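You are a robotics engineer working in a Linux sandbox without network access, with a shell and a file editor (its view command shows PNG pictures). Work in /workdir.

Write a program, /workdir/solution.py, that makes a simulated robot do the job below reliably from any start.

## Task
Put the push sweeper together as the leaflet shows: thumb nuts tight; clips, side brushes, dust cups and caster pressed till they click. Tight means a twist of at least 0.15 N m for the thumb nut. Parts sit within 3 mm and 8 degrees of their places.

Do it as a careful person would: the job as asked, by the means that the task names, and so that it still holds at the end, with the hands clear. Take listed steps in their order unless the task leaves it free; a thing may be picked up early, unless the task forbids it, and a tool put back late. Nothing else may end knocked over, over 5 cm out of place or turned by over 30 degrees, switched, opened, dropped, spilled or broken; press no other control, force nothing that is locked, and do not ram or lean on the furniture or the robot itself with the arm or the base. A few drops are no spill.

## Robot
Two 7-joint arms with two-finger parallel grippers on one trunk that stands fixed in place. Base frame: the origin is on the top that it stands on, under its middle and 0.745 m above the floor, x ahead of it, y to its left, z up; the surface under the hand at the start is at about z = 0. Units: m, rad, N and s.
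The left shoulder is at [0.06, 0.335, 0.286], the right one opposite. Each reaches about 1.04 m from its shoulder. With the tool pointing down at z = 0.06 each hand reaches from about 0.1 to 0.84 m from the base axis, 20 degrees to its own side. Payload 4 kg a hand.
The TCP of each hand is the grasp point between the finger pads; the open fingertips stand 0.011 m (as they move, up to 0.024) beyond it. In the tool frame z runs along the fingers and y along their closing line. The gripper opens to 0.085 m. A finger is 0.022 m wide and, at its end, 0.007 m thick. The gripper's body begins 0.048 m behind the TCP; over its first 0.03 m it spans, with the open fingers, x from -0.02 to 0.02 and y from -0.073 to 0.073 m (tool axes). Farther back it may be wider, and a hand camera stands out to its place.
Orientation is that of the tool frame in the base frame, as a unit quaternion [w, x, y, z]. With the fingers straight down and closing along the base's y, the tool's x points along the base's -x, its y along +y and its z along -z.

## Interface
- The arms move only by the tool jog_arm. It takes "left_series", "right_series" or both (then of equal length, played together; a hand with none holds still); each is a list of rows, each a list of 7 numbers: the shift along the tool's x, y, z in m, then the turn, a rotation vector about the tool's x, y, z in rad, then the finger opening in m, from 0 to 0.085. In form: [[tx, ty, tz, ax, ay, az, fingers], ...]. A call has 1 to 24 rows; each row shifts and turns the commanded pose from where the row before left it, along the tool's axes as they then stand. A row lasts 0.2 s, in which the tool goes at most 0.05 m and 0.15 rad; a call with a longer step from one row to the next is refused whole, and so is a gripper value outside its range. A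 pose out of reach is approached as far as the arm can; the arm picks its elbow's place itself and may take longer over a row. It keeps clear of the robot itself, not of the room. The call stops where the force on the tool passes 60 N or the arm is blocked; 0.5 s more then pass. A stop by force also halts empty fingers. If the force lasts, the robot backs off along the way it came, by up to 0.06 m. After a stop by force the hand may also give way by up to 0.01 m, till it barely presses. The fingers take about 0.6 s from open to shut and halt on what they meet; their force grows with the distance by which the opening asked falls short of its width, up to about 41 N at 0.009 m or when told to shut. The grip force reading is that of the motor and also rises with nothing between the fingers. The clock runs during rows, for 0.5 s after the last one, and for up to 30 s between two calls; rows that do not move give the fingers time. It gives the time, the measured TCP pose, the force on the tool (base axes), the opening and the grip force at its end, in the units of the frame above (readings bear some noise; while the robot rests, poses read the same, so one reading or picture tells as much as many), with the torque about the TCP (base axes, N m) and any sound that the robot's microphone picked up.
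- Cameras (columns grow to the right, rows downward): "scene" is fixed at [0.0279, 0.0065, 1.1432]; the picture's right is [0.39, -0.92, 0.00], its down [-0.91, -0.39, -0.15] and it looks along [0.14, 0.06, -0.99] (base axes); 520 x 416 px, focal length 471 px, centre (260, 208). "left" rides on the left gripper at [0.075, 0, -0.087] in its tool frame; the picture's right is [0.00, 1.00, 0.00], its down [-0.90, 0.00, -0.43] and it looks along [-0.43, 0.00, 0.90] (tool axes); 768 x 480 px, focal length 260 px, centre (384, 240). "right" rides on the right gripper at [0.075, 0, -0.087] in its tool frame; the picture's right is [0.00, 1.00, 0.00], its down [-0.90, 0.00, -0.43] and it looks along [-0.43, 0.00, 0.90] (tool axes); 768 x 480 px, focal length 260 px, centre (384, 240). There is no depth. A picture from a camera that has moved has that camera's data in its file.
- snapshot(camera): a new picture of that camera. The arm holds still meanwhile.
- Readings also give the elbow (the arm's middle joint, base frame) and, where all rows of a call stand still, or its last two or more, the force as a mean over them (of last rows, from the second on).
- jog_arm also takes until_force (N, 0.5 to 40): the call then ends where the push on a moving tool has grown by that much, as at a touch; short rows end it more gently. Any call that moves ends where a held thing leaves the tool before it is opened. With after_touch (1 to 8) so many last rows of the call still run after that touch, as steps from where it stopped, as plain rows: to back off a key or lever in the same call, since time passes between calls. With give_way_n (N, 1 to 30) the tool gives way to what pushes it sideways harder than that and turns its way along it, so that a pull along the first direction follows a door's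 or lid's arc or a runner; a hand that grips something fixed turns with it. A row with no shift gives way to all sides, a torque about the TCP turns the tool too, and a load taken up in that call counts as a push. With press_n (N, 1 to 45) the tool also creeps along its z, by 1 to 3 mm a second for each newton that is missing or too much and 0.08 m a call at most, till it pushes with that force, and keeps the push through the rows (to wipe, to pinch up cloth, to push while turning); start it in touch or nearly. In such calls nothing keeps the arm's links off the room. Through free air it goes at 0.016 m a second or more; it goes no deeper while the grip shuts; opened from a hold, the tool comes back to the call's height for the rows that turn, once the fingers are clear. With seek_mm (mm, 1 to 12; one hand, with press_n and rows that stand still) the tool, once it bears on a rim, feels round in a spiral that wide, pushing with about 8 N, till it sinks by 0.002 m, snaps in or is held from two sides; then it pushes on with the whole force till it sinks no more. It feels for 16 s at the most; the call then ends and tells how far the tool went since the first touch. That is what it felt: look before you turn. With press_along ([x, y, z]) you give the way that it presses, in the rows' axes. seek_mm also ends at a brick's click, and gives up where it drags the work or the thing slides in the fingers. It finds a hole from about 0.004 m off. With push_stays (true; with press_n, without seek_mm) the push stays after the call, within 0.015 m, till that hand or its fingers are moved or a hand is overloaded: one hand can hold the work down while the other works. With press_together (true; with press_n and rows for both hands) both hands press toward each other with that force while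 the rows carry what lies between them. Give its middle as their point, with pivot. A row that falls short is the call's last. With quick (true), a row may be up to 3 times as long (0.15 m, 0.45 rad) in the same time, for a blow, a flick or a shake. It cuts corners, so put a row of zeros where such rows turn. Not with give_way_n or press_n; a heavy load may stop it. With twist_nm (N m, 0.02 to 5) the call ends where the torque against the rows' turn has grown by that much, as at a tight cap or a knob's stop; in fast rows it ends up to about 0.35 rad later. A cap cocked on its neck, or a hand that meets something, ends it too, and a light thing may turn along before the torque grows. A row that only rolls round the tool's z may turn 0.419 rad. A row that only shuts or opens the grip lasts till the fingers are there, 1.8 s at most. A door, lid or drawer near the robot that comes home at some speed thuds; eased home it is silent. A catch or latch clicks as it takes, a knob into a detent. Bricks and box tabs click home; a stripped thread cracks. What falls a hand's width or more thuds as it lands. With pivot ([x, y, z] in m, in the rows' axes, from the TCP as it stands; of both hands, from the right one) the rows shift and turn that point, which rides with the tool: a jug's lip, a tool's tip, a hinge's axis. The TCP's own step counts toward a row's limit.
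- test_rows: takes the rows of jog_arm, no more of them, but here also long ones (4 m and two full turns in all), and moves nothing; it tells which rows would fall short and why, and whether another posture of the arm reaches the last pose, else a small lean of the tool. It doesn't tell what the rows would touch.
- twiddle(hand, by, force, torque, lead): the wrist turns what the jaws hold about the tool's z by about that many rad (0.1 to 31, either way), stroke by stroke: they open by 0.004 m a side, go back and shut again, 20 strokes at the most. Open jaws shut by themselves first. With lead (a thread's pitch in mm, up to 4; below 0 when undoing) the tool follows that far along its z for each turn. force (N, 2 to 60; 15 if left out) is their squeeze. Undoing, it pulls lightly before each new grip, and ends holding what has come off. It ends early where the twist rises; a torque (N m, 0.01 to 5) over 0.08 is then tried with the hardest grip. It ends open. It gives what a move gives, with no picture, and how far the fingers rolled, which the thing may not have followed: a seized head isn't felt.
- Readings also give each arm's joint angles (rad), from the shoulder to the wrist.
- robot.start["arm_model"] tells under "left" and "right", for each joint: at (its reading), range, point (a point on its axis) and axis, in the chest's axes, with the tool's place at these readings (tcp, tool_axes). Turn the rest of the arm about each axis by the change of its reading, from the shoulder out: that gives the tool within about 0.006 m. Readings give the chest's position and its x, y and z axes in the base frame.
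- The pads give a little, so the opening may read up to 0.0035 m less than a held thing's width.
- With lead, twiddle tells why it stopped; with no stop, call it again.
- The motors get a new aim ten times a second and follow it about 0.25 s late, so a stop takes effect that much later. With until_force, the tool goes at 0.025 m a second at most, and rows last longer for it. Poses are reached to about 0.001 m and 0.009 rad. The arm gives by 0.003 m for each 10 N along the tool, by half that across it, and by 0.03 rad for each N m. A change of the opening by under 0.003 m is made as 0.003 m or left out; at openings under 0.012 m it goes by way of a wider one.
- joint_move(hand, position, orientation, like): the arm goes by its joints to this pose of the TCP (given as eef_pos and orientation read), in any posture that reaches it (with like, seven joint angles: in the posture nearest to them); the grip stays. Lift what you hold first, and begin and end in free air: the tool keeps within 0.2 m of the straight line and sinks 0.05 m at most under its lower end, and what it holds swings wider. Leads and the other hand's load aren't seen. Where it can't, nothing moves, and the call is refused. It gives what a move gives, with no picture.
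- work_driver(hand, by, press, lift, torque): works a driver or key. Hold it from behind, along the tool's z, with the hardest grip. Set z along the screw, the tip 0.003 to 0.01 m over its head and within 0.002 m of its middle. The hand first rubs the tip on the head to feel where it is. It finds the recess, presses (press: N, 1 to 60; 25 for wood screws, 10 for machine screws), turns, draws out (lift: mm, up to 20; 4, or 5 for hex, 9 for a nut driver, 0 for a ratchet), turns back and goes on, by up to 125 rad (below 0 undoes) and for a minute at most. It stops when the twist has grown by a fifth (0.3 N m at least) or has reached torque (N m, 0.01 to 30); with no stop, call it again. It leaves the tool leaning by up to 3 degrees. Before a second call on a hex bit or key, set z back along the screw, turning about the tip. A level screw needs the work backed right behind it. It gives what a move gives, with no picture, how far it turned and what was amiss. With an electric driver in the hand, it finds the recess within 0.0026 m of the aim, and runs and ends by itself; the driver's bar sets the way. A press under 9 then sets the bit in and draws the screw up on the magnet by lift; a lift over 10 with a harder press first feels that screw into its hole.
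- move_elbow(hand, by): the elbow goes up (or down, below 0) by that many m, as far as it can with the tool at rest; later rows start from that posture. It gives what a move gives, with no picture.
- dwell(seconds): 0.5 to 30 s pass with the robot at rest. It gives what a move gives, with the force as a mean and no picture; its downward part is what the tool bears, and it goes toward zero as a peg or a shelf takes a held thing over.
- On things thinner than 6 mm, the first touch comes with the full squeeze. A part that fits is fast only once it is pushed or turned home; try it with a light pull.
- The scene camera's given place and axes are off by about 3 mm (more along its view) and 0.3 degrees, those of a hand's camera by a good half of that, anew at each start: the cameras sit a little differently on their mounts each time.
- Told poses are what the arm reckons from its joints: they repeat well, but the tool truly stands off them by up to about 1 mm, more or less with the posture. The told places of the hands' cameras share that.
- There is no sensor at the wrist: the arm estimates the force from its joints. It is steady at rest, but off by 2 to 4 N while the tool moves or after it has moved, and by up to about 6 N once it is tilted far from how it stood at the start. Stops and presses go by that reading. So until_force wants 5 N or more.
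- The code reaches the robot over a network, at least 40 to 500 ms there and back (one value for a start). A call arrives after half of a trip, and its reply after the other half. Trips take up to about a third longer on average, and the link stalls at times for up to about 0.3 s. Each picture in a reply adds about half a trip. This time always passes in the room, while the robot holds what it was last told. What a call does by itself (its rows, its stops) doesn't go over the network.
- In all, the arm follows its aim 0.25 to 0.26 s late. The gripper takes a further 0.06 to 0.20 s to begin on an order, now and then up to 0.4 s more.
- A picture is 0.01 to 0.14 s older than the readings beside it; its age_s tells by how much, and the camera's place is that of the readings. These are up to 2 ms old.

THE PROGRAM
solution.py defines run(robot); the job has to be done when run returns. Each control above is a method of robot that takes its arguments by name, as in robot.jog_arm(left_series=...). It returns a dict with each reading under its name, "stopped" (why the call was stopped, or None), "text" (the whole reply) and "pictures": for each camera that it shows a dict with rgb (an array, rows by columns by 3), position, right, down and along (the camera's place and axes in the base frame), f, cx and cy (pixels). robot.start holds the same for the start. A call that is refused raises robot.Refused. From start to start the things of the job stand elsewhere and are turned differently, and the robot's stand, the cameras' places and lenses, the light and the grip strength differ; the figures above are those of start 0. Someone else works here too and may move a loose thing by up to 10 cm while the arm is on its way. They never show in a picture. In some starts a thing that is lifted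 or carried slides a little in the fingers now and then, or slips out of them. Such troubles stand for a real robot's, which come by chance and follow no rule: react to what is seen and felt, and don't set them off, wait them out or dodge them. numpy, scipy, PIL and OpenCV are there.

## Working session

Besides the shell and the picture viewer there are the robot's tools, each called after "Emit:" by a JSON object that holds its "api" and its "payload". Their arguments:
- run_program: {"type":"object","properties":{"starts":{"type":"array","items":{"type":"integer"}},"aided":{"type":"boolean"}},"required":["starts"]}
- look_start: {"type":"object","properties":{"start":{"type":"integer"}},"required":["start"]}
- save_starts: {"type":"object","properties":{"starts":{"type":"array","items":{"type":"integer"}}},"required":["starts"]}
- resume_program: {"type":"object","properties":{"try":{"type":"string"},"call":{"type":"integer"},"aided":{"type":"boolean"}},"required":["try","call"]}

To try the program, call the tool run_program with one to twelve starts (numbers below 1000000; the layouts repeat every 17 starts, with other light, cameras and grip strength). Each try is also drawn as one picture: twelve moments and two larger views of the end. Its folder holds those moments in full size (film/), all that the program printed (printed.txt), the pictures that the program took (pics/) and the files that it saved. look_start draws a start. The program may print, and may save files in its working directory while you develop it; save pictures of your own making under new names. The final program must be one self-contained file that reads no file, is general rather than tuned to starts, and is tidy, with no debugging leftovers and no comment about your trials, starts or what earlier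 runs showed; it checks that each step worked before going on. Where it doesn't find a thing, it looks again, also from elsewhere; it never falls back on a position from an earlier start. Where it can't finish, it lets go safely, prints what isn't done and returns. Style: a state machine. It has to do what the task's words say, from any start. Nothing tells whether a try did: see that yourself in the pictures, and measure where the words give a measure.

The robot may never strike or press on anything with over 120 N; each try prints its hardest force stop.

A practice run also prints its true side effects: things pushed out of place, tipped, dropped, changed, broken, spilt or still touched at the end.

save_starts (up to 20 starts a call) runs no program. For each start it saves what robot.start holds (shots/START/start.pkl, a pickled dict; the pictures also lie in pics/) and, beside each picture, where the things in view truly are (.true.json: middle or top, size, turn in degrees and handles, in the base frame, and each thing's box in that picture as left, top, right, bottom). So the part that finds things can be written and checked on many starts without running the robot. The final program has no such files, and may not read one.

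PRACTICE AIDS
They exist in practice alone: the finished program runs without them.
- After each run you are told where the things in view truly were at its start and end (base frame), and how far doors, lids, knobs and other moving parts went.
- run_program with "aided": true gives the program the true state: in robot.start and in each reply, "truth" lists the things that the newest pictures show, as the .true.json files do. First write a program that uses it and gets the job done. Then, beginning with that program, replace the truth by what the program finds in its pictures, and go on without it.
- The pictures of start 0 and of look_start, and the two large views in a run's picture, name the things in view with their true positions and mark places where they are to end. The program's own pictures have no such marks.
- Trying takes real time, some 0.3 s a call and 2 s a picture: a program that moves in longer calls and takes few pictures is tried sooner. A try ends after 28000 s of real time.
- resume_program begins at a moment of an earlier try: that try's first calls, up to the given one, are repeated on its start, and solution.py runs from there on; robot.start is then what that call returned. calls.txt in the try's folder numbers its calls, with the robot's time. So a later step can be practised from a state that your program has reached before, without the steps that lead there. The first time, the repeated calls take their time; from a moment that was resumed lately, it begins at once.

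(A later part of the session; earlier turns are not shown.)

```bash
cd /workdir && cat src/h_motion.py src/j_scout.py
```

```text
# ---------------------------------------------------------------- moving the arms

class Setback(Exception):
    """A step did not go as planned; the job takes stock and tries again."""


class Room:
    """Where it is safe to move. Walls are not seen: they are taken to stand clear of everything that is."""

    WAYS = circle(1, sides=48)

    def __init__(self):
        self.bounds = np.full(len(self.WAYS), -math.inf)
        self.shell = self.leaflet = None
        self.parts, self.stands = [], []
        self.on_table = np.zeros((0, 2))

    @property
    def loose(self):
        return [part for part in self.parts if not part.fitted]

    @property
    def fitted(self):
        """The parts in the shell, whose own frames are given in the shell's."""
        return [part.at(self.shell.frame @ part.frame) for part in self.parts if part.fitted]

    def widen(self, points, radii):
        reached = np.atleast_2d(points)[:, :2] @ self.WAYS.T + np.reshape(radii, (-1, 1))
        self.bounds = np.maximum(self.bounds, reached.max(0))

    def wall_gap(self, points):
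        return (self.bounds - points[..., :2] @ self.WAYS.T).min(-1)

    def fixtures(self):
        return [POLE] + [self.leaflet] * (self.leaflet is not None)

    def clutter(self):
        """The shell as a block, and the parts that lie about."""
        return self.loose + self.stands + ([Thing(SHELL_BULK, self.shell.frame)] if self.shell else [])

    def obstacles(self, but=None):
        """All that is on the table, in its true shape."""
        return [part for part in self.loose if part is not but] + self.stands + [self.shell] + self.fitted


class Arm:
    """One arm with its gripper and camera."""

    def __init__(self, robot, side, room):
        self.robot, self.side, self.room = robot, side, room
        self.chain = Chain(robot.start, side)
        self.reading, self.sounds = robot.start, ""
        self.other = None
        self.mount, self.calibrated = np.eye(4), False
        self.grip = FULL_OPEN
        self.load = None
        self.parked = False
        self.chance = np.random.default_rng(0)

    # ---- readings

    @property
    def tool(self):
        w, x, y, z = self.reading[self.side + "_orientation"]
        return pose(self.reading[self.side + "_eef_pos"], Rotation.from_quat([x, y, z, w]).as_matrix())

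    @property
    def posture(self):
        return np.array(self.reading[self.side + "_joint angles"], float)

    @property
    def opening(self):
        return float(np.clip(self.reading[self.side + "_width"], 0, FULL_OPEN))

    @property
    def force(self):
        return np.array(self.reading[self.side + "_wrist_force"], float)

    def call(self, control, **arguments):
        try:
            reply = getattr(self.robot, control)(**arguments)
        except self.robot.Refused as refusal:
            raise Setback(f"{control} was refused: {refusal}") from refusal
        self.reading = self.other.reading = {**self.reading, **reply}
        self.sounds += reply["text"]
        return reply

    # ---- the body as an obstacle

    def body(self):
        return self.chain.limbs(self.posture) + [Thing(hand_shape(round(self.opening / MM)), self.tool)]

    def blockers(self, posture, tool, opening, with_other=True):
        """What may stand in the way of this hand's camera."""
        own = [Thing(hand_shape(round(opening / MM)), tool), self.chain.limbs(posture)[0], self.chain.column()]
        return own + [self.other.chain.column()] + self.other.body() * with_other + self.room.fixtures()

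    def view_of(self, picture):
        return View(picture, self.mount, self.blockers(self.posture, self.tool, self.opening))

    def look(self):
        return self.view_of(self.call("snapshot", camera=self.side)["pictures"][self.side])

    def clearance(self, postures, opening, things, load=None, with_other=True):
        """For each posture: the gap to the walls, to the robot and fixtures, and to the table and these things."""
        centres, radii = self.chain.beads(postures, opening)
        if load is not None:
            tools = self.chain.forward(postures)[1]
            points = apply(load.frame, load.shape.points[::1 + len(load.shape.points) // 60])
            centres = np.concatenate([centres, points @ tools[:, :3, :3].transpose(0, 2, 1) + tools[:, None, :3, 3]], 1)
            radii = np.r_[radii, np.zeros(len(points))]

        def gap(obstacles, first=0):
            points = centres[:, first:].reshape(-1, 3)
            least = np.min([t.distance(points, 0.09) for t in obstacles] or [np.ones(len(points))], 0)
            return (least.reshape(len(postures), -1) - radii[first:]).min(1)

        upper, hand = slice(0, Chain.UPPER_BEADS), slice(Chain.LIMB_BEADS, None)
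        folded = norm(centres[:, upper, None] - centres[:, None, hand]) - radii[upper, None] - radii[hand]
        other = [self.other.chain.column()] + (self.other.bulk() if with_other else [self.other.chain.raised_arm()])
        robot = np.min([folded.min((1, 2)), gap([self.chain.column()], Chain.UPPER_BEADS),
                        gap(other + self.room.fixtures())], 0)
        table = np.minimum((centres[..., 2] - radii).min(1), gap(things, Chain.LIMB_BEADS))
        return (self.room.wall_gap(centres) - radii).min(1), robot, table

    def bulk(self):
        return self.chain.limbs(self.posture) + [Thing(HAND_BULK, self.tool)]

    def margin(self, postures, with_other=True, daring=0.0):
        """By how much each posture is clear enough to pass through."""
        opening = self.opening if self.load else max(self.opening, self.grip)
        walls, robot, table = self.clearance(postures, opening, self.room.clutter(), self.load, with_other)
        return np.min([walls + 2 * daring, robot - 0.015 + daring, table - 0.012 + 0.5 * daring], 0)

    def strain(self, tools, opening, things):
        """How near each pose comes to the joints' limits and to obstacles; infinite where it can't be taken."""
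        postures, slack = self.chain.solve(tools)
        cost, reached = np.full(len(tools), math.inf), slack > 0.05
        if reached.any():
            walls, robot, table = self.clearance(postures[reached], opening, things, with_other=False)
            gaps = np.array([(slack[reached] - 0.05) / 0.25, (walls + 0.012) / 0.05, (robot - 0.006) / 0.03, table / 0.004])
            nearness = np.maximum(1 - gaps, 0) ** 2
            cost[reached] = np.where(gaps.min(0) > 0, np.array([0.3, 1, 1, 1]) @ nearness, math.inf)
        return cost + 0.4 * norm((tools[:, :3, 3] - self.chain.shoulder)[:, :2]) ** 2

    # ---- long moves, by the joints

    def postures_about(self, count, heights, tilts):
        """Postures with the tool more or less downward, drawn from all round the shoulder."""
        draw = self.chance.uniform
        heading, out = draw(-2.6, 2.6, count), draw(0.15, 0.6, count)
        axes = Rotation.from_euler("ZY", np.c_[draw(-math.pi, math.pi, count), draw(*tilts, count)]).as_matrix() @ DOWN
        tools = np.tile(np.eye(4), (count, 1, 1))
        tools[:, :3, :3] = axes
        tools[:, :3, 3] = self.chain.shoulder + np.c_[out * np.cos(heading), out * np.sin(heading), 0 * out]
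        tools[:, 2, 3] = draw(*heights, count)
        postures, slack = self.chain.solve(tools)
        return postures[slack > 0.1], tools[slack > 0.1]

    def route(self, goal, daring):
        """Postures that lead to the goal by straight moves of the joints, or None."""
        ends = np.array([self.posture, goal])
        needed = min(0, self.margin(ends, daring=daring).min() - 0.002)

        def span(a, b):
            return norm((b - a) * (0.5, 0.6, 0.4, 0.5, 0.25, 0.25, 0.12))

        def is_free(a, b):
            return all(self.margin(np.linspace(a, b, 3 + int(span(a, b) / step)), daring=daring).min() >= needed
                       for step in (0.08, 0.012))

        if is_free(*ends):
            return [goal]
        tools = self.chain.forward(ends)[1]
        raised, slack = self.chain.solve(np.array([shifted(tool, EZ * up) for tool in tools for up in (0.02, 0.06, 0.15)]))
        upright = ends * (1, 0.15, 1, 1, 1, 1, 1)
        stops = np.vstack([upright, upright + upright[:, [2]] * (1, 0, -1, 0, 0, 0, 0), raised[slack > 0],
                           np.repeat(ends, 40, 0) + self.chance.normal(0, 0.25, (80, 7)) * (1, 1, 0, 1, 1, 1, 1),
                           self.postures_about(500, (0.1, 0.5), (-0.4, 0.4))[0]])
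        stops = stops[((stops > self.chain.limits[:, 0] + 0.05) & (stops < self.chain.limits[:, 1] - 0.05)).all(1)]
        stops = stops[self.margin(stops, daring=daring) >= needed]
        stops = np.vstack([ends, stops[np.argsort(span(ends[0], stops) + span(stops, goal))[:150]]])
        lengths, known = span(stops[:, None], stops) + 0.1, {(0, 1): False}
        lengths[0, 1] = lengths[1, 0] = 0
        while len(known) < 250:
            before, path = dijkstra(lengths, indices=1, return_predecessors=True)[1], [0]
            if before[0] < 0:
                break
            while path[-1] != 1:
                path.append(before[path[-1]])
            for a, b in zip(path, path[1:]):
                if (a, b) not in known:
                    known[a, b] = known[b, a] = is_free(stops[a], stops[b])
                    lengths[a, b] = lengths[b, a] = 0.5 * lengths[a, b] * known[a, b]
                if not known[a, b]:
                    break
            else:
                return list(stops[path[1:]])
        return None

    def legs(self, start, end):
        """Splits a move of the joints until the tool keeps near the straight line in each leg."""
        path = self.chain.forward(np.linspace(start, end, 9))[1][:, :3, 3]
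        strays = norm(path - np.linspace(path[0], path[-1], 9)).max() > 0.12
        sinks = path[:, 2].min() < min(path[0, 2], path[-1, 2]) - 0.025
        middle = (start + end) / 2
        return self.legs(start, middle) + self.legs(middle, end) if strays or sinks else [end]

    def travel(self, tool):
        """Goes to a far pose of the tool, round whatever is in the way."""
        goal = self.chain.solve(tool[None])[0][0]
        if np.abs(goal - self.posture).max() < 0.01:
            return
        route = self.route(goal, 0) or self.route(goal, 0.006) or self.route(goal, 0.012)
        if route is None:
            raise Setback(f"the {self.side} arm finds no free way")
        self.parked = False
        legs = [leg for a, b in zip([self.posture] + route, route) for leg in self.legs(a, b)]
        for leg, frame in zip(legs, [*self.chain.forward(np.array(legs))[1][:-1], tool]):
            x, y, z, w = Rotation.from_matrix(frame[:3, :3]).as_quat().tolist()
            reply = self.call("joint_move", hand=self.side, position=frame[:3, 3].tolist(),
                              orientation=[w, x, y, z], like=leg.tolist())
            if reply["stopped"]:
                raise Setback(f"the {self.side} arm was stopped: {reply['stopped']}")

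    def park(self, tools=()):
        """Folds the arm up high, out of the way of the other one and of these poses of its tool."""
        postures = self.other.chain.solve(np.reshape(tools, (-1, 4, 4)))[0] if len(tools) else self.other.posture[None]
        if len(tools) > 1:
            postures = np.linspace(postures[0], postures[-1], 7)
        centres, radii = self.other.chain.beads(postures, FULL_OPEN)

        def room_left(posture, tool):
            bulk = self.chain.limbs(posture) + [Thing(HAND_BULK, tool)]
            return min((thing.distance(centres.reshape(-1, 3), 0.2).reshape(len(postures), -1) - radii).min()
                       for thing in bulk)

        if self.parked and room_left(self.posture, self.tool) > 0.05:
            return
        headings = np.sign(self.chain.shoulder[1]) * np.arange(-165, 166, 15) * DEG
        spots = np.array([flat_pose(*self.chain.shoulder[:2], heading) @ pose((0.23, 0, 0.5), turn(EZ * math.pi) @ DOWN)
                          for heading in headings])
        stands = self.chain.solve(spots)[0]
        merits = [10 * min(margin, 0) + min(room_left(posture, tool), 0.12) - 0.01 * abs(heading - 0.3 * headings[-1] / 3)
                  for margin, posture, tool, heading in zip(self.margin(stands), stands, spots, headings)]
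        self.travel(spots[np.argmax(merits)])
        self.parked = True

    # ---- short moves, along straight lines

    def jog(self, rows, **options):
        rows = [[*map(float, row), float(self.grip)] for row in rows]
        self.parked = False
        return self.call("jog_arm", **{self.side + "_series": rows}, **options)

    def slide(self, target, pace=0.03, **options):
        tool = self.tool
        shift, spin = apply(inverse(tool), target[:3, 3]), turn_of(inverse(tool) @ target)
        count = int(np.clip(math.ceil(max(norm(shift) / pace, norm(spin) / 0.1)), 1, 24))
        return self.jog([np.r_[turn(-spin * k / count) @ shift, spin] / count for k in range(count)], **options)

        self.grip = float(np.clip(opening, 0, FULL_OPEN))
        return self.jog(np.zeros((1, 6)))

    def feel_to(self, target, pace, force=9):
        """Goes to a near pose unless something is in the way; a touch counts only if it comes again at the same spot."""
        for _ in range(5):
            before = self.tool[:3, 3]
            stopped = self.slide(target, pace, until_force=force)["stopped"]
            if norm(self.tool[:3, 3] - target[:3, 3]) < 2 * MM or not stopped:
                return True
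            if norm(self.tool[:3, 3] - before) < 1.2 * MM:
                break
        return False


# ---------------------------------------------------------------- keeping track of what is on the table

SEEN_IN_PASSING = leeway((10, 10, 0.7), (0.25, 0.25, 10))


class Scout:
    """Looks round with the hands' cameras and keeps the room's list of things up to date."""

    def __init__(self, room, arms):
        self.room, self.arms = room, arms
        self.cells = table_grid(0.03)[0]
        self.unseen = np.zeros(len(self.cells))

    def stake_out(self, thing, radius=0.105):
        """A thing shows that there is table under it and room about it."""
        self.room.widen(thing.centre if isinstance(thing, Part) else thing.corners, radius)
        self.room.on_table = np.vstack([self.room.on_table, thing.corners[::7, :2]])

    def track_shell(self, view, others=()):
        """Fits the shell to the view, and tells how well it agrees."""
        shell, others = self.room.shell, self.room.fitted + list(others)
        shell = shell.at(flat_pose(*shell.frame[:2, 3], yaw_of(shell.frame)))
        if view.shows(apply(shell.frame, SHELL.points[::20]), others).mean() < 0.08:
            return 0.0
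        frame, agreement = refit(view, shell, leeway((5, 5, 0), (0, 0, 2)), SEEN_IN_PASSING, others=others)
        if agreement < 0.6:
            guess = shell.at(sweep(view, shell, np.arange(-8, 8.1) * DEG, SWEEP_REACH, others))
            wider = refit(view, guess, leeway((5, 5, 0), (0, 0, 2)), SEEN_IN_PASSING, others=others)
            frame, agreement = max((frame, agreement), wider, key=lambda result: result[1])
        if agreement > 0.35:
            self.room.shell = shell.at(frame)
        return agreement

    def notice(self, view):
        """Takes in all that a view shows."""
        room = self.room
        self.track_shell(view)
        finder = Finder(view, [Thing(SHELL_BULK, room.shell.frame)])
        found = [part for part in finder.parts(room.loose) if self.is_likely(part)]
        for old in room.loose:
            rivals = [new for new in found if norm(new.centre - old.centre) < 0.02]
            if rivals and self.trust(rivals[0]) < 0.8 * self.trust(old):
                found.remove(rivals[0])
            elif rivals or finder.shows_plainly(old):
                room.parts.remove(old)
        room.parts += found
        for part in found:
            if part.score > 0.7 or part.score > 0.5 and not part.kind.is_grey:
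                self.stake_out(part)
                if part.kind.perch and abs(part.frame[2, 3] - part.kind.perch) < 2 * MM:
                    room.stands = [stand for stand in room.stands if norm(stand.centre - part.centre) > 0.04]
                    room.stands.append(Thing(part.kind.stand, flat_pose(*part.frame[:2, 3], yaw_of(part.frame))))
        self.unseen[self.covered_by(view)] *= 0.1
        dbg('  notice', [f'{p.kind.name[:5]}{p.score:.2f}' for p in found])

    def is_likely(self, part):
        foot = part.centre[None] * (1, 1, 0) + EZ * MM
        things = self.room.fixtures() + self.room.stands * (not part.kind.perch)
        return all(thing.distance(foot)[0] > 0 for thing in things)

    @staticmethod
    def trust(part):
        return part.score / max(part.seen_from, 0.25)

    def covered_by(self, viewpoint):
        """The cells of the table that a camera sees well."""
        distances = norm(self.cells - viewpoint.eye)
        seen = (distances < 0.5) & (viewpoint.eye[2] > 0.6 * distances) & (self.unseen > 0)
        seen[seen] = viewpoint.shows(self.cells[seen], grow=0.015)
        return seen

    def doubt(self, around, spread):
        """Marks the table about a point as wanting a look."""
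        cells, room = self.cells, self.room
        near = np.min([norm((cells - arm.chain.shoulder)[:, :2]) for arm in self.arms], 0) < 0.75
        free = np.all([thing.distance(cells + EZ * 0.01) > 0.01 for thing in room.fixtures() + [room.shell]], 0)
        before = apply(inverse(room.leaflet.frame), cells)[:, 0] < 0.2
        want = np.exp(-(norm(cells - around) / spread) ** 2) * near * free * before
        self.unseen = np.maximum(self.unseen, want * (want > 0.1))

    def look_round(self, arms):
        """Takes the view that shows most of what has not been seen."""
        choices = []
        for arm in arms:
            postures, tools = arm.postures_about(1500, (0.2, 0.3), (-0.5, 0.5))
            free = arm.margin(postures, with_other=False) > 0
            for posture, tool in zip(postures[free][:80], tools[free]):
                viewpoint = Viewpoint(tool @ CAMERA, arm.blockers(posture, tool, FULL_OPEN, with_other=False))
                choices.append((self.unseen @ self.covered_by(viewpoint) * (0.6 if arm.parked else 1), arm, tool))
        if not choices:
            raise Setback("there is no room to look round")
        gain, arm, tool = max(choices, key=lambda choice: choice[0])
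        arm.other.park([tool])
        arm.grip = FULL_OPEN
        arm.travel(tool)
        if arm.opening < FULL_OPEN - 0.005:
            arm.set_grip(FULL_OPEN)
        self.notice(arm.look())
        return gain

    def calibrate(self, arm):
        """Finds how the camera sits on its hand, by looking at the shell from all sides."""
        room, views = self.room, []
        for height, heading in ((0.16, 0), (0.1, 90), (0.16, 180), (0.1, 270)):
            tools = np.array([room.shell.frame @ flat_pose(x, y, (heading + off) * DEG) @ pose((0.02, 0, height), DOWN)
                              for x, y in ((0, 0), (0, 0.07), (0, -0.07), (0.07, 0), (-0.07, 0))
                              for off in (0, -20, 20, -40, 40)])
            postures, slack = arm.chain.solve(tools)
            usable = (slack > 0.1) & (arm.margin(postures, with_other=False) > 0)
            if usable.any():
                arm.other.park([tools[usable.argmax()]])
                arm.travel(tools[usable.argmax()])
                views.append(arm.look())
        if len(views) < 2:
            raise Setback(f"the {arm.side} hand can't get over the shell")
        frame, mount = find_shell(views)[0], arm.mount
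        for _ in range(2):
            mount, frame, agreement = calibrate(views, Thing(SHELL, frame), mount)
        dbg('calibrated', arm.side, len(views), (mount[:3, 3] / MM).round(2), (turn_of(mount) / MM).round(1), round(agreement, 2))
        if agreement < 0.35:
            raise Setback(f"the {arm.side} camera's views of the shell don't agree")
        arm.mount, arm.calibrated, room.shell = mount, True, Thing(SHELL, frame)
        return views
```

```bash
cd /workdir && cat src/k_job.py dev/log.py dev/lib.py dev/build.py dev/ov.py dev/show.py
```

```text
# ---------------------------------------------------------------- the job

class State(Enum):
    GET_BEARINGS = auto()
    SURVEY = auto()
    CHOOSE = auto()
    SEARCH = auto()
    PICK = auto()
    SET_ASIDE = auto()
    ALIGN = auto()
    INSERT = auto()
    TIGHTEN = auto()
    CHECK = auto()
    RECOVER = auto()
    CLEAR_HANDS = auto()
    DONE = auto()


LYING = leeway((20, 20, 0.6), (0, 0, 20))


def off(a, b):  # dbg
    d = inverse(b) @ a  # dbg
    return f'{(d[:3, 3] / MM).round(2)} {(turn_of(d) / DEG).round(1)}'  # dbg


class Job:
    """The state machine: each state is the method of the same name, and returns the next state."""

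    def __init__(self, robot):
        self.robot, self.room = robot, Room()
        self.arms = left, right = Arm(robot, "left", self.room), Arm(robot, "right", self.room)
        left.other, right.other = right, left
        self.scout, self.planner = Scout(self.room, self.arms), Planner(self.room, self.arms)
        self.open_places = {kind: list(kind.places) for kind in KINDS}
        self.plan, self.staged, self.setbacks, self.searches = None, None, 0, 0

    def run(self):
        state = State.GET_BEARINGS
        while state is not State.DONE:
            dbg(state.name, self.arms[0].reading['time'])
            try:
                state = getattr(self, state.name.lower())()
            except Setback as setback:
                print("setback:", setback)
                self.setbacks += 1
                state = State.RECOVER if self.setbacks < 25 else State.DONE

    def get_bearings(self):
        room = self.room
        for arm in self.arms:
            centres, radii = arm.chain.beads(arm.posture[None], FULL_OPEN)
            room.widen(centres[0], radii)
            room.widen(arm.chain.shoulder, 0.1)
        room.widen(np.zeros(3), 0.2)
        views = [arm.view_of(self.robot.start["pictures"][arm.side]) for arm in self.arms]
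        room.shell = Thing(SHELL, find_shell(views)[0])
        room.leaflet = Thing(LEAFLET, find_leaflet(views, room.shell.frame)[0])
        room.widen(room.leaflet.corners, 0)
        self.scout.stake_out(room.shell)
        for arm in self.arms:
            arm.slide(shifted(arm.tool, EZ * (0.38 - arm.tool[2, 3])))
        return State.SURVEY

    def survey(self):
        self.scout.doubt(self.room.shell.centre, 0.5)
        for arm in self.arms:
            for view in self.scout.calibrate(arm):
                self.scout.notice(view)
            for _ in range(3):
                self.scout.look_round([arm])
        dbg([(p.kind.name, round(p.score, 2)) for p in sorted(self.room.parts, key=lambda p: KINDS.index(p.kind))])
        return State.CHOOSE

    def choose(self):
        kind = next((kind for kind in KINDS if self.open_places[kind]), None)
        if kind is None:
            return State.CLEAR_HANDS
        places = self.open_places[kind]
        parts = sorted((part for part in self.room.loose if part.kind is kind), key=lambda p: -Scout.trust(p))[:len(places)]
        if not parts:
            return State.SEARCH
        self.plan = self.planner.best(parts, places, self.staged is not kind)
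        if self.plan is None:
            self.open_places[kind] = []  # dbg
            raise Setback(f"no grasp on the {kind.name} can be reached")
        dbg('PLAN', kind.name, self.plan.arm.side, round(self.plan.cost, 2), 'staged' if self.plan.place is None else self.plan.place[:3, 3], self.plan.part.centre.round(3), 'tilt', round(math.acos(-self.plan.grasp[2, 2]) / DEG))
        return State.PICK

    def search(self):
        self.searches += 1
        if self.searches > 6:  # dbg
            self.open_places[next(kind for kind in KINDS if self.open_places[kind])] = []  # dbg
            self.searches = 0  # dbg
        if self.scout.look_round(self.arms) < 0.5:
            self.scout.doubt(self.room.shell.centre, 0.5)
        return State.CHOOSE

    def pick(self):
        plan, room = self.plan, self.room
        arm, part, kind = plan.arm, plan.part, plan.part.kind
        hover = backed_off(part.frame @ plan.grasp, rise_of(part))
        goal = plan.goal if plan.place is None else room.shell.frame @ plan.goal
        arm.other.park([hover, shifted(goal @ plan.grasp, EZ * 0.05)])
        arm.grip = FULL_OPEN
        arm.travel(hover)
        arm.set_grip(FULL_OPEN)
        view = arm.look()
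        self.scout.notice(view)
        seen = [p for p in room.loose if p.kind is kind and norm(p.centre - part.centre) < 0.012]
        if not seen:
            self.scout.doubt(part.centre, 0.12)
            return State.CHOOSE
        frame = min((seen[0].frame @ spin for spin in kind.likenesses), key=lambda f: norm(turn_of(f @ inverse(part.frame))))
        dbg('  seen', round(seen[0].score, 2), off(frame, part.frame))
        if norm(turn_of(frame @ inverse(part.frame))) > 20 * DEG:
            return State.CHOOSE
        room.parts.remove(seen[0])
        part = part.at(frame)
        arm.grip = kind.width + 2 * PLAY_ON_TABLE
        arm.slide(backed_off(part.frame @ plan.grasp, 0.03), 0.012)
        part.frame, agreement = refit(arm.look(), part, leeway((3, 3, 0), (0, 0, 3)), LYING)
        dbg('  close', round(agreement, 2), off(part.frame, frame))
        if agreement < 0.4 * seen[0].score:
            raise Setback(f"the {kind.name} is no longer where it was")
        if not arm.feel_to(part.frame @ plan.grasp, 0.003):
            raise Setback(f"the fingers met something on their way to the {kind.name}")
        dbg('  down', off(arm.tool, part.frame @ plan.grasp), arm.force)
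        arm.set_grip(0)
        dbg('  width', arm.opening / MM, arm.reading[arm.side + '_finger_force'], arm.force)
        if not -4.5 * MM < arm.opening - kind.width < 2.5 * MM:
            raise Setback(f"the {kind.name} is not in the fingers")
        held = inverse(arm.tool) @ part.frame
        held[1, 3] -= apply(held, plan.grasp[:3, 3])[1]
        arm.load = part.at(held)
        self.check_load(arm.look(), leeway((0.7, 0.3, 0.7), (1, 1, 3)))
        arm.slide(shifted(arm.tool, EZ * rise_of(part)), 0.012)
        return State.SET_ASIDE if plan.place is None else State.ALIGN

    def check_load(self, view, free=leeway((1.5, 0.2, 1.5), (0.5, 4, 0.5))):
        arm = self.plan.arm
        load = arm.load.at(arm.tool @ arm.load.frame)
        frame, agreement = refit(view, load, 2 * free * (1, 0, 1, 0, 1, 0), free, arm.tool[:3, :3])
        held = inverse(arm.tool) @ frame
        dbg('  load', round(agreement, 2), ((apply(held, load.shape.centre) - arm.load.centre) / MM).round(2), (turn_of(held @ inverse(arm.load.frame)) / DEG).round(1), round(arm.opening / MM, 1))
        if arm.opening < load.kind.width - 4.5 * MM:
            raise Setback(f"the {load.kind.name} has slipped out")
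        arm.load = arm.load.at(held)
        return load.at(frame)

    def set_aside(self):
        plan, arm = self.plan, self.plan.arm
        part = plan.part.at(plan.goal)
        arm.travel(shifted(plan.goal @ inverse(arm.load.frame), EZ * rise_of(part)))
        self.check_load(arm.look())
        target = plan.goal @ inverse(arm.load.frame)
        arm.slide(shifted(target, EZ * 0.006), 0.012)
        reply = arm.slide(shifted(target, EZ * -0.001), 0.001, until_force=5)
        dbg('  set down', reply['stopped'], off(arm.tool, target), arm.force)
        arm.load = None
        arm.set_grip(part.kind.width + 2 * PLAY_ON_TABLE)
        arm.slide(backed_off(target, rise_of(part)), 0.012)
        self.room.parts.append(part)
        self.staged = part.kind
        self.scout.notice(arm.look())
        return State.CHOOSE

    def seat(self, above=0.0):
        """The tool's pose with the held part so far above its place."""
        return shifted(self.room.shell.frame @ self.plan.goal @ inverse(self.plan.arm.load.frame), EZ * above)

    def align(self):
        arm, kind = self.plan.arm, self.plan.part.kind
        arm.travel(self.seat(rise_of(self.plan.part.at(self.plan.goal))))
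        for pace in (0.012, 0.002):
            self.sight()
            arm.slide(self.seat(kind.entry + 4 * MM), pace)
        return State.INSERT

    def gap(self):
        return self.plan.arm.tool[2, 3] - self.seat()[2, 3]

    def report(self, what, reply):  # dbg
        arm = self.plan.arm  # dbg
        extra = [l for l in reply['text'].split('\n') if not l.startswith(('left', 'right', 'chest', 'time'))]  # dbg
        dbg(' ', what, 'at', ((arm.tool[:3, 3] - self.seat()[:3, 3]) @ self.room.shell.frame[:3, :3] / MM).round(2), 'F', arm.force, extra)  # dbg

    def sight(self):
        view, before = self.plan.arm.look(), self.room.shell.frame
        agreement = self.scout.track_shell(view, [self.check_load(view)])
        dbg('  shell', round(agreement, 2), off(self.room.shell.frame, before))

    def probe(self, aim):
        arm, kind = self.plan.arm, self.plan.part.kind
        arm.slide(shifted(self.seat(kind.entry + 2.5 * MM), aim), 0.002)
        arm.slide(shifted(self.seat(kind.entry - 3 * MM), aim), 0.001)
        missed = arm.tool[:3, 3] - self.seat(kind.entry)[:3, 3]
        dbg('  probe', kind.name, (aim @ arm.tool[:3, :2] / MM).round(2), 'got', (missed * (1, 1, 0) @ arm.tool[:3, :2] / MM).round(2), 'z', round(missed[2] / MM, 2), arm.force)
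        return missed

    def insert(self):
        arm, kind = self.plan.arm, self.plan.part.kind
        if kind is not NUT:
            for k in range(10 if len(self.open_places[kind]) == len(kind.places) else 0):  # dbg
                self.probe(np.r_[arm.chance.uniform(-1.3, 1.3, 2), 0] * MM)  # dbg
                self.sight()  # dbg
            spots = arm.chance.normal(0, 1, (2000, 3)) * arm.chance.choice([0.5, 1.2], (2000, 1), p=[0.7, 0.3]) * (MM, MM, 0)
            weights, aim = np.ones(len(spots)), np.zeros(3)
            for _ in range(20):
                missed = self.probe(aim)
                if missed[2] < -1.7 * MM:
                    break
                weights *= np.clip((norm(spots - missed * (1, 1, 0)) / (0.6 * MM)) ** 4, 0.05, 1)
                aim = spots[np.argmax(np.exp(-0.5 * (norm(spots[:300, None] - spots) / (0.5 * MM)) ** 2) @ weights)]
            self.sight()
        arm.feel_to(self.seat(kind.entry if kind is NUT else 0) @ pose((0, 0, 1 * MM)), 0.0012)
        self.report('down', {'text': ''})
        for force in (15, 25, 35, 45) if kind.clicks else ():
            reply = arm.jog(np.zeros((10, 6)), press_n=force, press_along=(-EZ @ arm.tool[:3, :3]).tolist())
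            self.report(f'press {force}', reply)
            if 'heard' in reply['text']:
                break
        self.sight()  # dbg
        return State.TIGHTEN if kind is NUT else State.CHECK

    def tighten(self):
        arm = self.plan.arm
        for _ in range(9):
            reply = arm.call("twiddle", hand=arm.side, by=9, force=30, torque=0.2, lead=1.25)
            self.report('twiddle', reply)
            view = arm.look()
            nut = arm.load.at(arm.tool @ arm.load.frame)
            self.scout.track_shell(view, [nut])
            frame, agreement = refit(view, nut.at(shifted(self.room.shell.frame @ self.plan.goal, EZ * self.gap())), leeway((0, 0, 4), (0, 0, 0)), leeway((0.3, 0.3, 3), (1, 1, 0)))
            dbg('  nut', round(agreement, 2), off(frame, self.room.shell.frame @ self.plan.goal))
            if reply['stopped']:
                break
        return State.CHECK

    def check(self):
        plan, arm = self.plan, self.plan.arm
        part = arm.load.at(plan.goal)
        part.fitted, arm.load = True, None
        arm.set_grip(part.kind.width + 2 * PLAY_IN_SHELL)
        arm.slide(backed_off(arm.tool, rise_of(part)), 0.008)
        arm.set_grip(FULL_OPEN)
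        view, before = arm.look(), self.room.shell.frame
        agreement = self.scout.track_shell(view, [part.at(before @ part.frame)])
        dbg('  shell', round(agreement, 2), off(self.room.shell.frame, before))
        there = part.at(self.room.shell.frame @ part.frame)
        frame, agreement = fit(view, there, leeway((0.5, 0.5, 5), (2, 2, 10)), others=self.room.fitted + [self.room.shell])
        dbg('  placed', round(agreement, 2), off(frame, there.frame))
        self.room.parts.append(part)
        self.open_places[part.kind] = [place for place in self.open_places[part.kind] if place is not plan.place]
        self.staged = None
        return State.CHOOSE

    def recover(self):
        if self.plan:
            arm = self.plan.arm
            self.planner.shun(arm, self.plan.part.frame @ self.plan.grasp)
            if arm.load and self.plan.place is not None:  # dbg
                self.open_places[arm.load.kind] = [p for p in self.open_places[arm.load.kind] if p is not self.plan.place]  # dbg
            arm.load = None
            if arm.tool[2, 3] < 0.15:
                arm.set_grip(arm.opening + 0.006)
                arm.slide(backed_off(arm.tool, 0.15 - arm.tool[2, 3]), 0.012)
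            arm.set_grip(FULL_OPEN)
            self.scout.notice(arm.look())
        return State.CHOOSE

    def clear_hands(self):
        for arm in self.arms:
            arm.park()
        return State.DONE


def run(robot):
    Job(robot).run()
import pickle, time as _time, traceback
LOG={'views':[],'calls':[]}
np.set_printoptions(suppress=True,linewidth=200,precision=3)
import builtins
_F=open('log.txt','w');_SHOWN=[]
def dbg(*a): builtins.print(f'[{len(LOG["calls"])}]',*a,file=_F,flush=True)
def print(*a): dbg('!!',*a);_SHOWN.append(' '.join(map(str,a))[:70])
_call=Arm.call
def _logged_call(self,control,**a):
    t=_time.process_time()
    r=_call(self,control,**a)
    LOG['calls'].append((control,a,{k:v for k,v in r.items() if k not in('pictures',)}))
    return r
Arm.call=_logged_call
_view_of=Arm.view_of
def _logged_view(self,picture):
    room=self.room
    LOG['views'].append(dict(n=len(LOG['calls']),side=self.side,mount=self.mount,reading={k:v for k,v in self.reading.items() if k not in('pictures','arm_model','text')},
        shell=room.shell and room.shell.frame,leaflet=room.leaflet and room.leaflet.frame,pos=picture['position'],bounds=room.bounds.copy(),on_table=room.on_table,stands=[(next(k.name for k in KINDS if k.stand is t.shape),t.frame) for t in room.stands],
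        parts=[(p.kind.name,p.frame,p.fitted,p.score,p.seen_from) for p in room.parts],load=self.load and (self.load.kind.name,self.load.frame)))
    v=_view_of(self,picture); v.n=len(LOG['calls']); return v
Arm.view_of=_logged_view
_run=run
def run(robot):
    LOG['start']={k:v for k,v in robot.start.items() if k!='pictures'}
    try: _run(robot)
    except Exception: dbg(traceback.format_exc());builtins.print(traceback.format_exc()[-500:])
    pickle.dump(LOG,open('log.pkl','wb')); builtins.print(len(_SHOWN),'msgs:',' | '.join(list(dict.fromkeys(_SHOWN))[-4:]),'cpu',round(_time.process_time()))
import sys,json,glob,pickle,time
sys.path.insert(0,'/workdir/dev')
import build as _b
for _p in _b.parts: exec(compile(open(_p).read(),_p,'exec'))
def dbg(*a): print(*a)
np.set_printoptions(precision=3,suppress=True,linewidth=200)
def start_of(s): return pickle.load(open(f'/workdir/shots/{s}/start.pkl','rb'))
def grid(ims,cols):
    h=max(i.shape[0] for i in ims);w=max(i.shape[1] for i in ims);W=np.zeros((h*((len(ims)+cols-1)//cols),w*cols,3),np.uint8)
    for k,i in enumerate(ims): W[k//cols*h:k//cols*h+i.shape[0],k%cols*w:k%cols*w+i.shape[1]]=i
    return W
def save(ims,cols,name='a'): cv2.imwrite(f'/workdir/v/{name}.png',grid(ims,cols)[...,::-1])
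def load_pic(f):
    c=json.load(open(f.replace('.png','.json')));c={k:np.array(v) if isinstance(v,list) else v for k,v in c.items()};c['rgb']=cv2.imread(f)[...,::-1];return c
def tool_of(st,side):
    w,x,y,z=st[side+'_orientation'];return pose(st[side+'_eef_pos'],Rotation.from_quat([x,y,z,w]).as_matrix())
def start_views(st):
    ch={s:Chain(st,s) for s in('left','right')};B=[POLE]
    for s,c in ch.items(): B+=[c.column(),Thing(hand_shape(85),tool_of(st,s))]
    out=[]
    for s,o in (('left','right'),('right','left')):
        v=View(st['pictures'][s],np.eye(4),B+ch[s].limbs(np.array(st[s+'_joint angles']))[:2]+ch[o].limbs(np.array(st[o+'_joint angles'])));out.append(v)
    return out
def canvas(v,scale=1): return cv2.resize(np.clip(v.image*130,0,255).astype(np.uint8),None,fx=scale,fy=scale,interpolation=cv2.INTER_CUBIC)
def dots(im,v,thing,scale=1,col=(255,0,0),others=(),r=8,off=(0,0)):
    o=Outline(v,thing,others)
    if len(o):
        for q in (o.drawn(thing.frame)[0]-off+0.5)*scale-0.5: cv2.circle(im,tuple((q*16).astype(int).tolist()),r,col,-1,cv2.LINE_AA,4)
def truth(s,name):
    th={}
    for f in glob.glob(f'/workdir/shots/{s}/pics/*.true.json'):
        for t in json.load(open(f))['things']:
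            if t['name']==name: th[tuple(t['centre'])]=t
    return list(th.values())
class FakeRobot:
    Refused=RuntimeError
    def __init__(s,start): s.start=start
class Rec:
    def __init__(s,d):
        s.d=glob.glob(f'/workdir/runs/{d}')[0];s.log=pickle.load(open(s.d+'/log.pkl','rb'));s.room=Room();rb=FakeRobot(s.log['start'])
        s.arms={k:Arm(rb,k,s.room) for k in('left','right')};s.arms['left'].other,s.arms['right'].other=s.arms['right'],s.arms['left']
        s.V=s.log['views'];s.files=sorted(glob.glob(s.d+'/pics/*t.png'))
    def set(s,i):
        e=s.V[i];a=s.arms[e['side']];a.reading=a.other.reading=e['reading'];a.mount=e['mount']
        s.room.shell=None if e['shell'] is None else Thing(SHELL,e['shell']);s.room.leaflet=None if e['leaflet'] is None else Thing(LEAFLET,e['leaflet'])
        if 'KINDS' in globals():
            K={k.name:k for k in KINDS};s.room.parts=[Part(K[n].shape,f,K[n],*t) for n,f,*t in e['parts']]
            if 'bounds' in e: s.room.bounds=e['bounds'];s.room.on_table=e['on_table'];s.room.stands=[Thing(K[n].stand,f) for n,f in e['stands']]
            a.load=e['load'] and Part(K[e['load'][0]].shape,e['load'][1],K[e['load'][0]])
        return a
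    def file(s,i):
        e=s.V[i];fs=[f for f in s.files if f.endswith(e['side']+'.png') and np.allclose(json.load(open(f[:-3]+'json'))['position'],e['pos'],atol=1e-5)]
        return min(fs,key=lambda f:abs(int(f.split('/')[-1].split('_')[0])-e['n']))
    def view(s,i,mount=None):
        a=s.set(i)
        if mount is not None: a.mount=mount
        v=a.view_of(load_pic(s.file(i)));v.arm=a;v.n=s.V[i]['n'];return v
    def at(s,n): return [i for i,e in enumerate(s.V) if e['n']==n][0]
TN={'comb':'lint comb','roller':'brush roller','wheel':'sweeper wheel','clip':'axle clip','cover':'gear cover','caster':'ball caster'}
def label(im,v,p,scale=1,off=(0,0),col=(255,255,0)):
    q=(v.project(p.centre)-off)*scale;cv2.putText(im,f'{p.kind.name[:7]} {p.score:.2f}',(int(q[0])-25,int(q[1])-14),0,0.38,col,1,cv2.LINE_AA)

class Sim:
    "kinematic stand-in: joint_move and jog only"
    Refused=RuntimeError
    def __init__(s,start): s.start=start;s.ch={k:Chain(start,k) for k in('left','right')};s.st=dict(start);s.n=0
    def put(s,side,q):
        T=s.ch[side].forward(np.array(q)[None])[1][0];x,y,z,w=Rotation.from_matrix(T[:3,:3]).as_quat()
        s.st.update({side+'_joint angles':list(q),side+'_eef_pos':T[:3,3],side+'_orientation':[w,x,y,z],'stopped':None,'text':''});s.n+=1;return dict(s.st)
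    def joint_move(s,hand,position,orientation,like): return s.put(hand,like)
    def jog_arm(s,**a):
        side='left' if 'left_series' in a else 'right';T=tool_of(s.st,side);q=np.array(s.st[side+'_joint angles'])
        for r in a[side+'_series']:
            T=T@pose(r[:3],turn(r[3:6]))
            for _ in range(5):
                F=s.ch[side].forward(np.vstack([q,q+np.eye(7)*1e-4]))[1];e=lambda A:np.r_[A[:3,3]-F[0,:3,3],turn_of(A@inverse(F[0]))]
                q=q+np.linalg.pinv(np.array([e(f) for f in F[1:]]).T/1e-4)@e(T)
        s.st[side+'_width']=r[6];return s.put(side,q)
import sys,glob,re
parts=sorted(glob.glob('/workdir/src/*.py'))
def source(extra=()):
    s=''.join(open(p).read() for p in parts)
    if not extra: s='\n'.join(l for l in s.split('\n') if not (l.strip().startswith('dbg(') or l.endswith('# dbg')));s=re.sub(r'\n{4,}','\n\n\n',s)
    return s+''.join('\n\n'+open('/workdir/dev/'+e).read() for e in extra)
if __name__=='__main__': open('/workdir/solution.py','w').write(source(sys.argv[1:]))
from lib import *
# ov.py run scale crop(x0,y0,x1,y1) cols [-n] calls...   overlays what the program believed after that look
a=sys.argv[1:];raw='-n' in a;a=[x for x in a if x!='-n'];sc=float(a[1]);x0,y0,x1,y1=map(int,a[2].split(','));ims=[];recs={}
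for tok in a[4:]:
    run,n=(tok.split(':') if ':' in tok else (a[0],tok));r=recs.setdefault(run,None) or Rec(run);recs[run]=r
    i=min(range(len(r.V)),key=lambda i:abs(r.V[i]['n']-int(n)));v=r.view(i)
    im=cv2.resize(np.clip(v.image[y0:y1,x0:x1]**0.8*140,0,255).astype(np.uint8),None,fx=sc,fy=sc,interpolation=cv2.INTER_CUBIC)
    if not raw:
        if i+1<len(r.V) and r.V[i+1]['shell'] is not None: r.room.shell=Thing(SHELL,r.V[i+1]['shell'])
        arm=v.arm;L=[]
        if arm.load:
            nx=r.V[i+1]['load'] if i+1<len(r.V) else None
            L=[arm.load.at(arm.tool@(nx[1] if nx else arm.load.frame))];dots(im,v,L[0],sc,(255,0,0),r=10,off=(x0,y0))
        dots(im,v,r.room.shell,sc,(255,255,0),L+r.room.fitted,r=8,off=(x0,y0))
        for p in r.room.loose+r.room.fitted: dots(im,v,p,sc,(255,0,255),L,r=6,off=(x0,y0))
    cv2.putText(im,f'{run[-7:]} {v.n}',(3,12),0,0.45,(255,255,255),1);ims.append(im)
save(ims,int(a[3]))
import sys,re,glob,os
# show.py runglob [regex] [-from N] [-to N]
a=sys.argv[1:];pat=a[1] if len(a)>1 else '.';lo,hi=(int(a[2]),int(a[3])) if len(a)>3 else (0,9999)
for d in sorted(glob.glob('/workdir/runs/'+a[0])):
    f=d+'/log.txt' if os.path.exists(d+'/log.txt') else d+'/printed.txt';print('##',d.split('/')[-1]);last=None;n=0
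    for l in open(f):
        l=re.sub(r'np.float\d+','',l.rstrip());m=re.match(r'\[(\d+)\]',l);n=int(m.group(1)) if m else n
        l=re.sub(r'stopped in row (\d+) \(\w+ hand\): the force on the tool changed by as much as was asked; the commanded pose now lies on the row.s line, as far along as the tool got',r'TOUCH\1',l)
        l=re.sub(r' +',' ',l).replace('[ ','[').replace(' ]',']').replace('; the commanded pose is now the measured one','')
        if lo<=n<=hi and re.search(pat,l) and l!=last: print(l[:330]);last=l
```

View /workdir/start0/pics/000_scene.png

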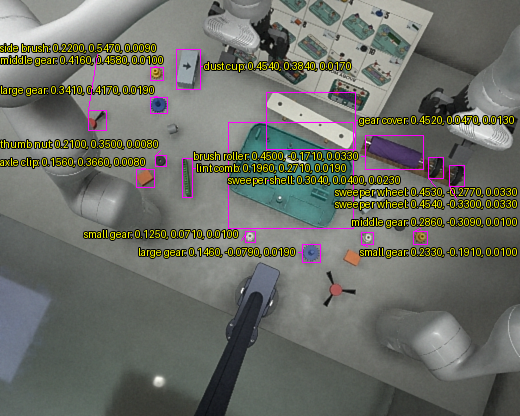

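```bash
cd /workdir && ls runs | tail -30 && ls runs/013_start*/ | head -20 && python dev/show.py '013*' '!!' | cut -c1-200 | head -80
```

```text
002_start3
003_start0
004_start0
006_start34
007_start2
008_start17
008_start18
008_start20
008_start21
008_start22
008_start23
009_start0
010_start15
010_start2
010_start6
011_start0
012_start0
012_start1
012_start2
012_start3
012_start4
013_start1
013_start2
013_start4
013_start5
013_start7
runs/013_start1/:
calls.txt
film
film.png
log.pkl
log.txt
pics
printed.txt
solution.py

runs/013_start2/:
calls.txt
film
film.png
log.pkl
log.txt
pics
printed.txt
solution.py

## 013_start1
[263] !! setback: the large gear has slipped out
[470] !! setback: the wheel has slipped out
[529] !! setback: no grasp on the clip can be reached
[613] !! setback: no grasp on the thumb nut can be reached
[698] !! setback: no grasp on the caster can be reached
[757] !! setback: no grasp on the dust cup can be reached
## 013_start2
[547] !! setback: joint_move was refused: it found no way there; nothing moved
[551] !! setback: no grasp on the cover can be reached
[580] !! setback: no grasp on the thumb nut can be reached
[662] !! setback: no grasp on the caster can be reached
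[719] !! setback: no grasp on the dust cup can be reached
## 013_start4
[225] !! setback: the large gear is no longer where it was
[304] !! setback: no grasp on the large gear can be reached
[425] !! setback: the wheel is not in the fingers
[436] !! setback: the wheel is not in the fingers
[442] !! setback: no grasp on the wheel can be reached
[520] !! setback: joint_move was refused: it found no way there; nothing moved
[527] !! setback: no grasp on the clip can be reached
[643] !! setback: joint_move was refused: it found no way there; nothing moved
[762] !! setback: no grasp on the caster can be reached
[822] !! setback: no grasp on the dust cup can be reached
## 013_start5
[42] !! setback: the small gear is no longer where it was
[58] !! setback: the left arm was stopped: stopped (left hand): the held thing left the tool
[597] !! setback: no grasp on the cover can be reached
[613] !! setback: the fingers met something on their way to the thumb nut
[621] !! setback: no grasp on the thumb nut can be reached
[637] !! setback: the side brush has slipped out
[669] !! setback: no grasp on the caster can be reached
[669] !! setback: no grasp on the dust cup can be reached
## 013_start7
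[198] !! setback: no grasp on the middle gear can be reached
[267] !! setback: the large gear has slipped out
[537] !! setback: no grasp on the clip can be reached
[560] !! setback: the cover has slipped out
[625] !! setback: joint_move was refused: it found no way there; nothing moved
[630] !! setback: joint_move was refused: it found no way there; nothing moved
[714] !! setback: no grasp on the side brush can be reached
[714] !! setback: no grasp on the caster can be reached
[783] !! setback: the dust cup has slipped out
[787] !! setback: no grasp on the dust cup can be reached
```

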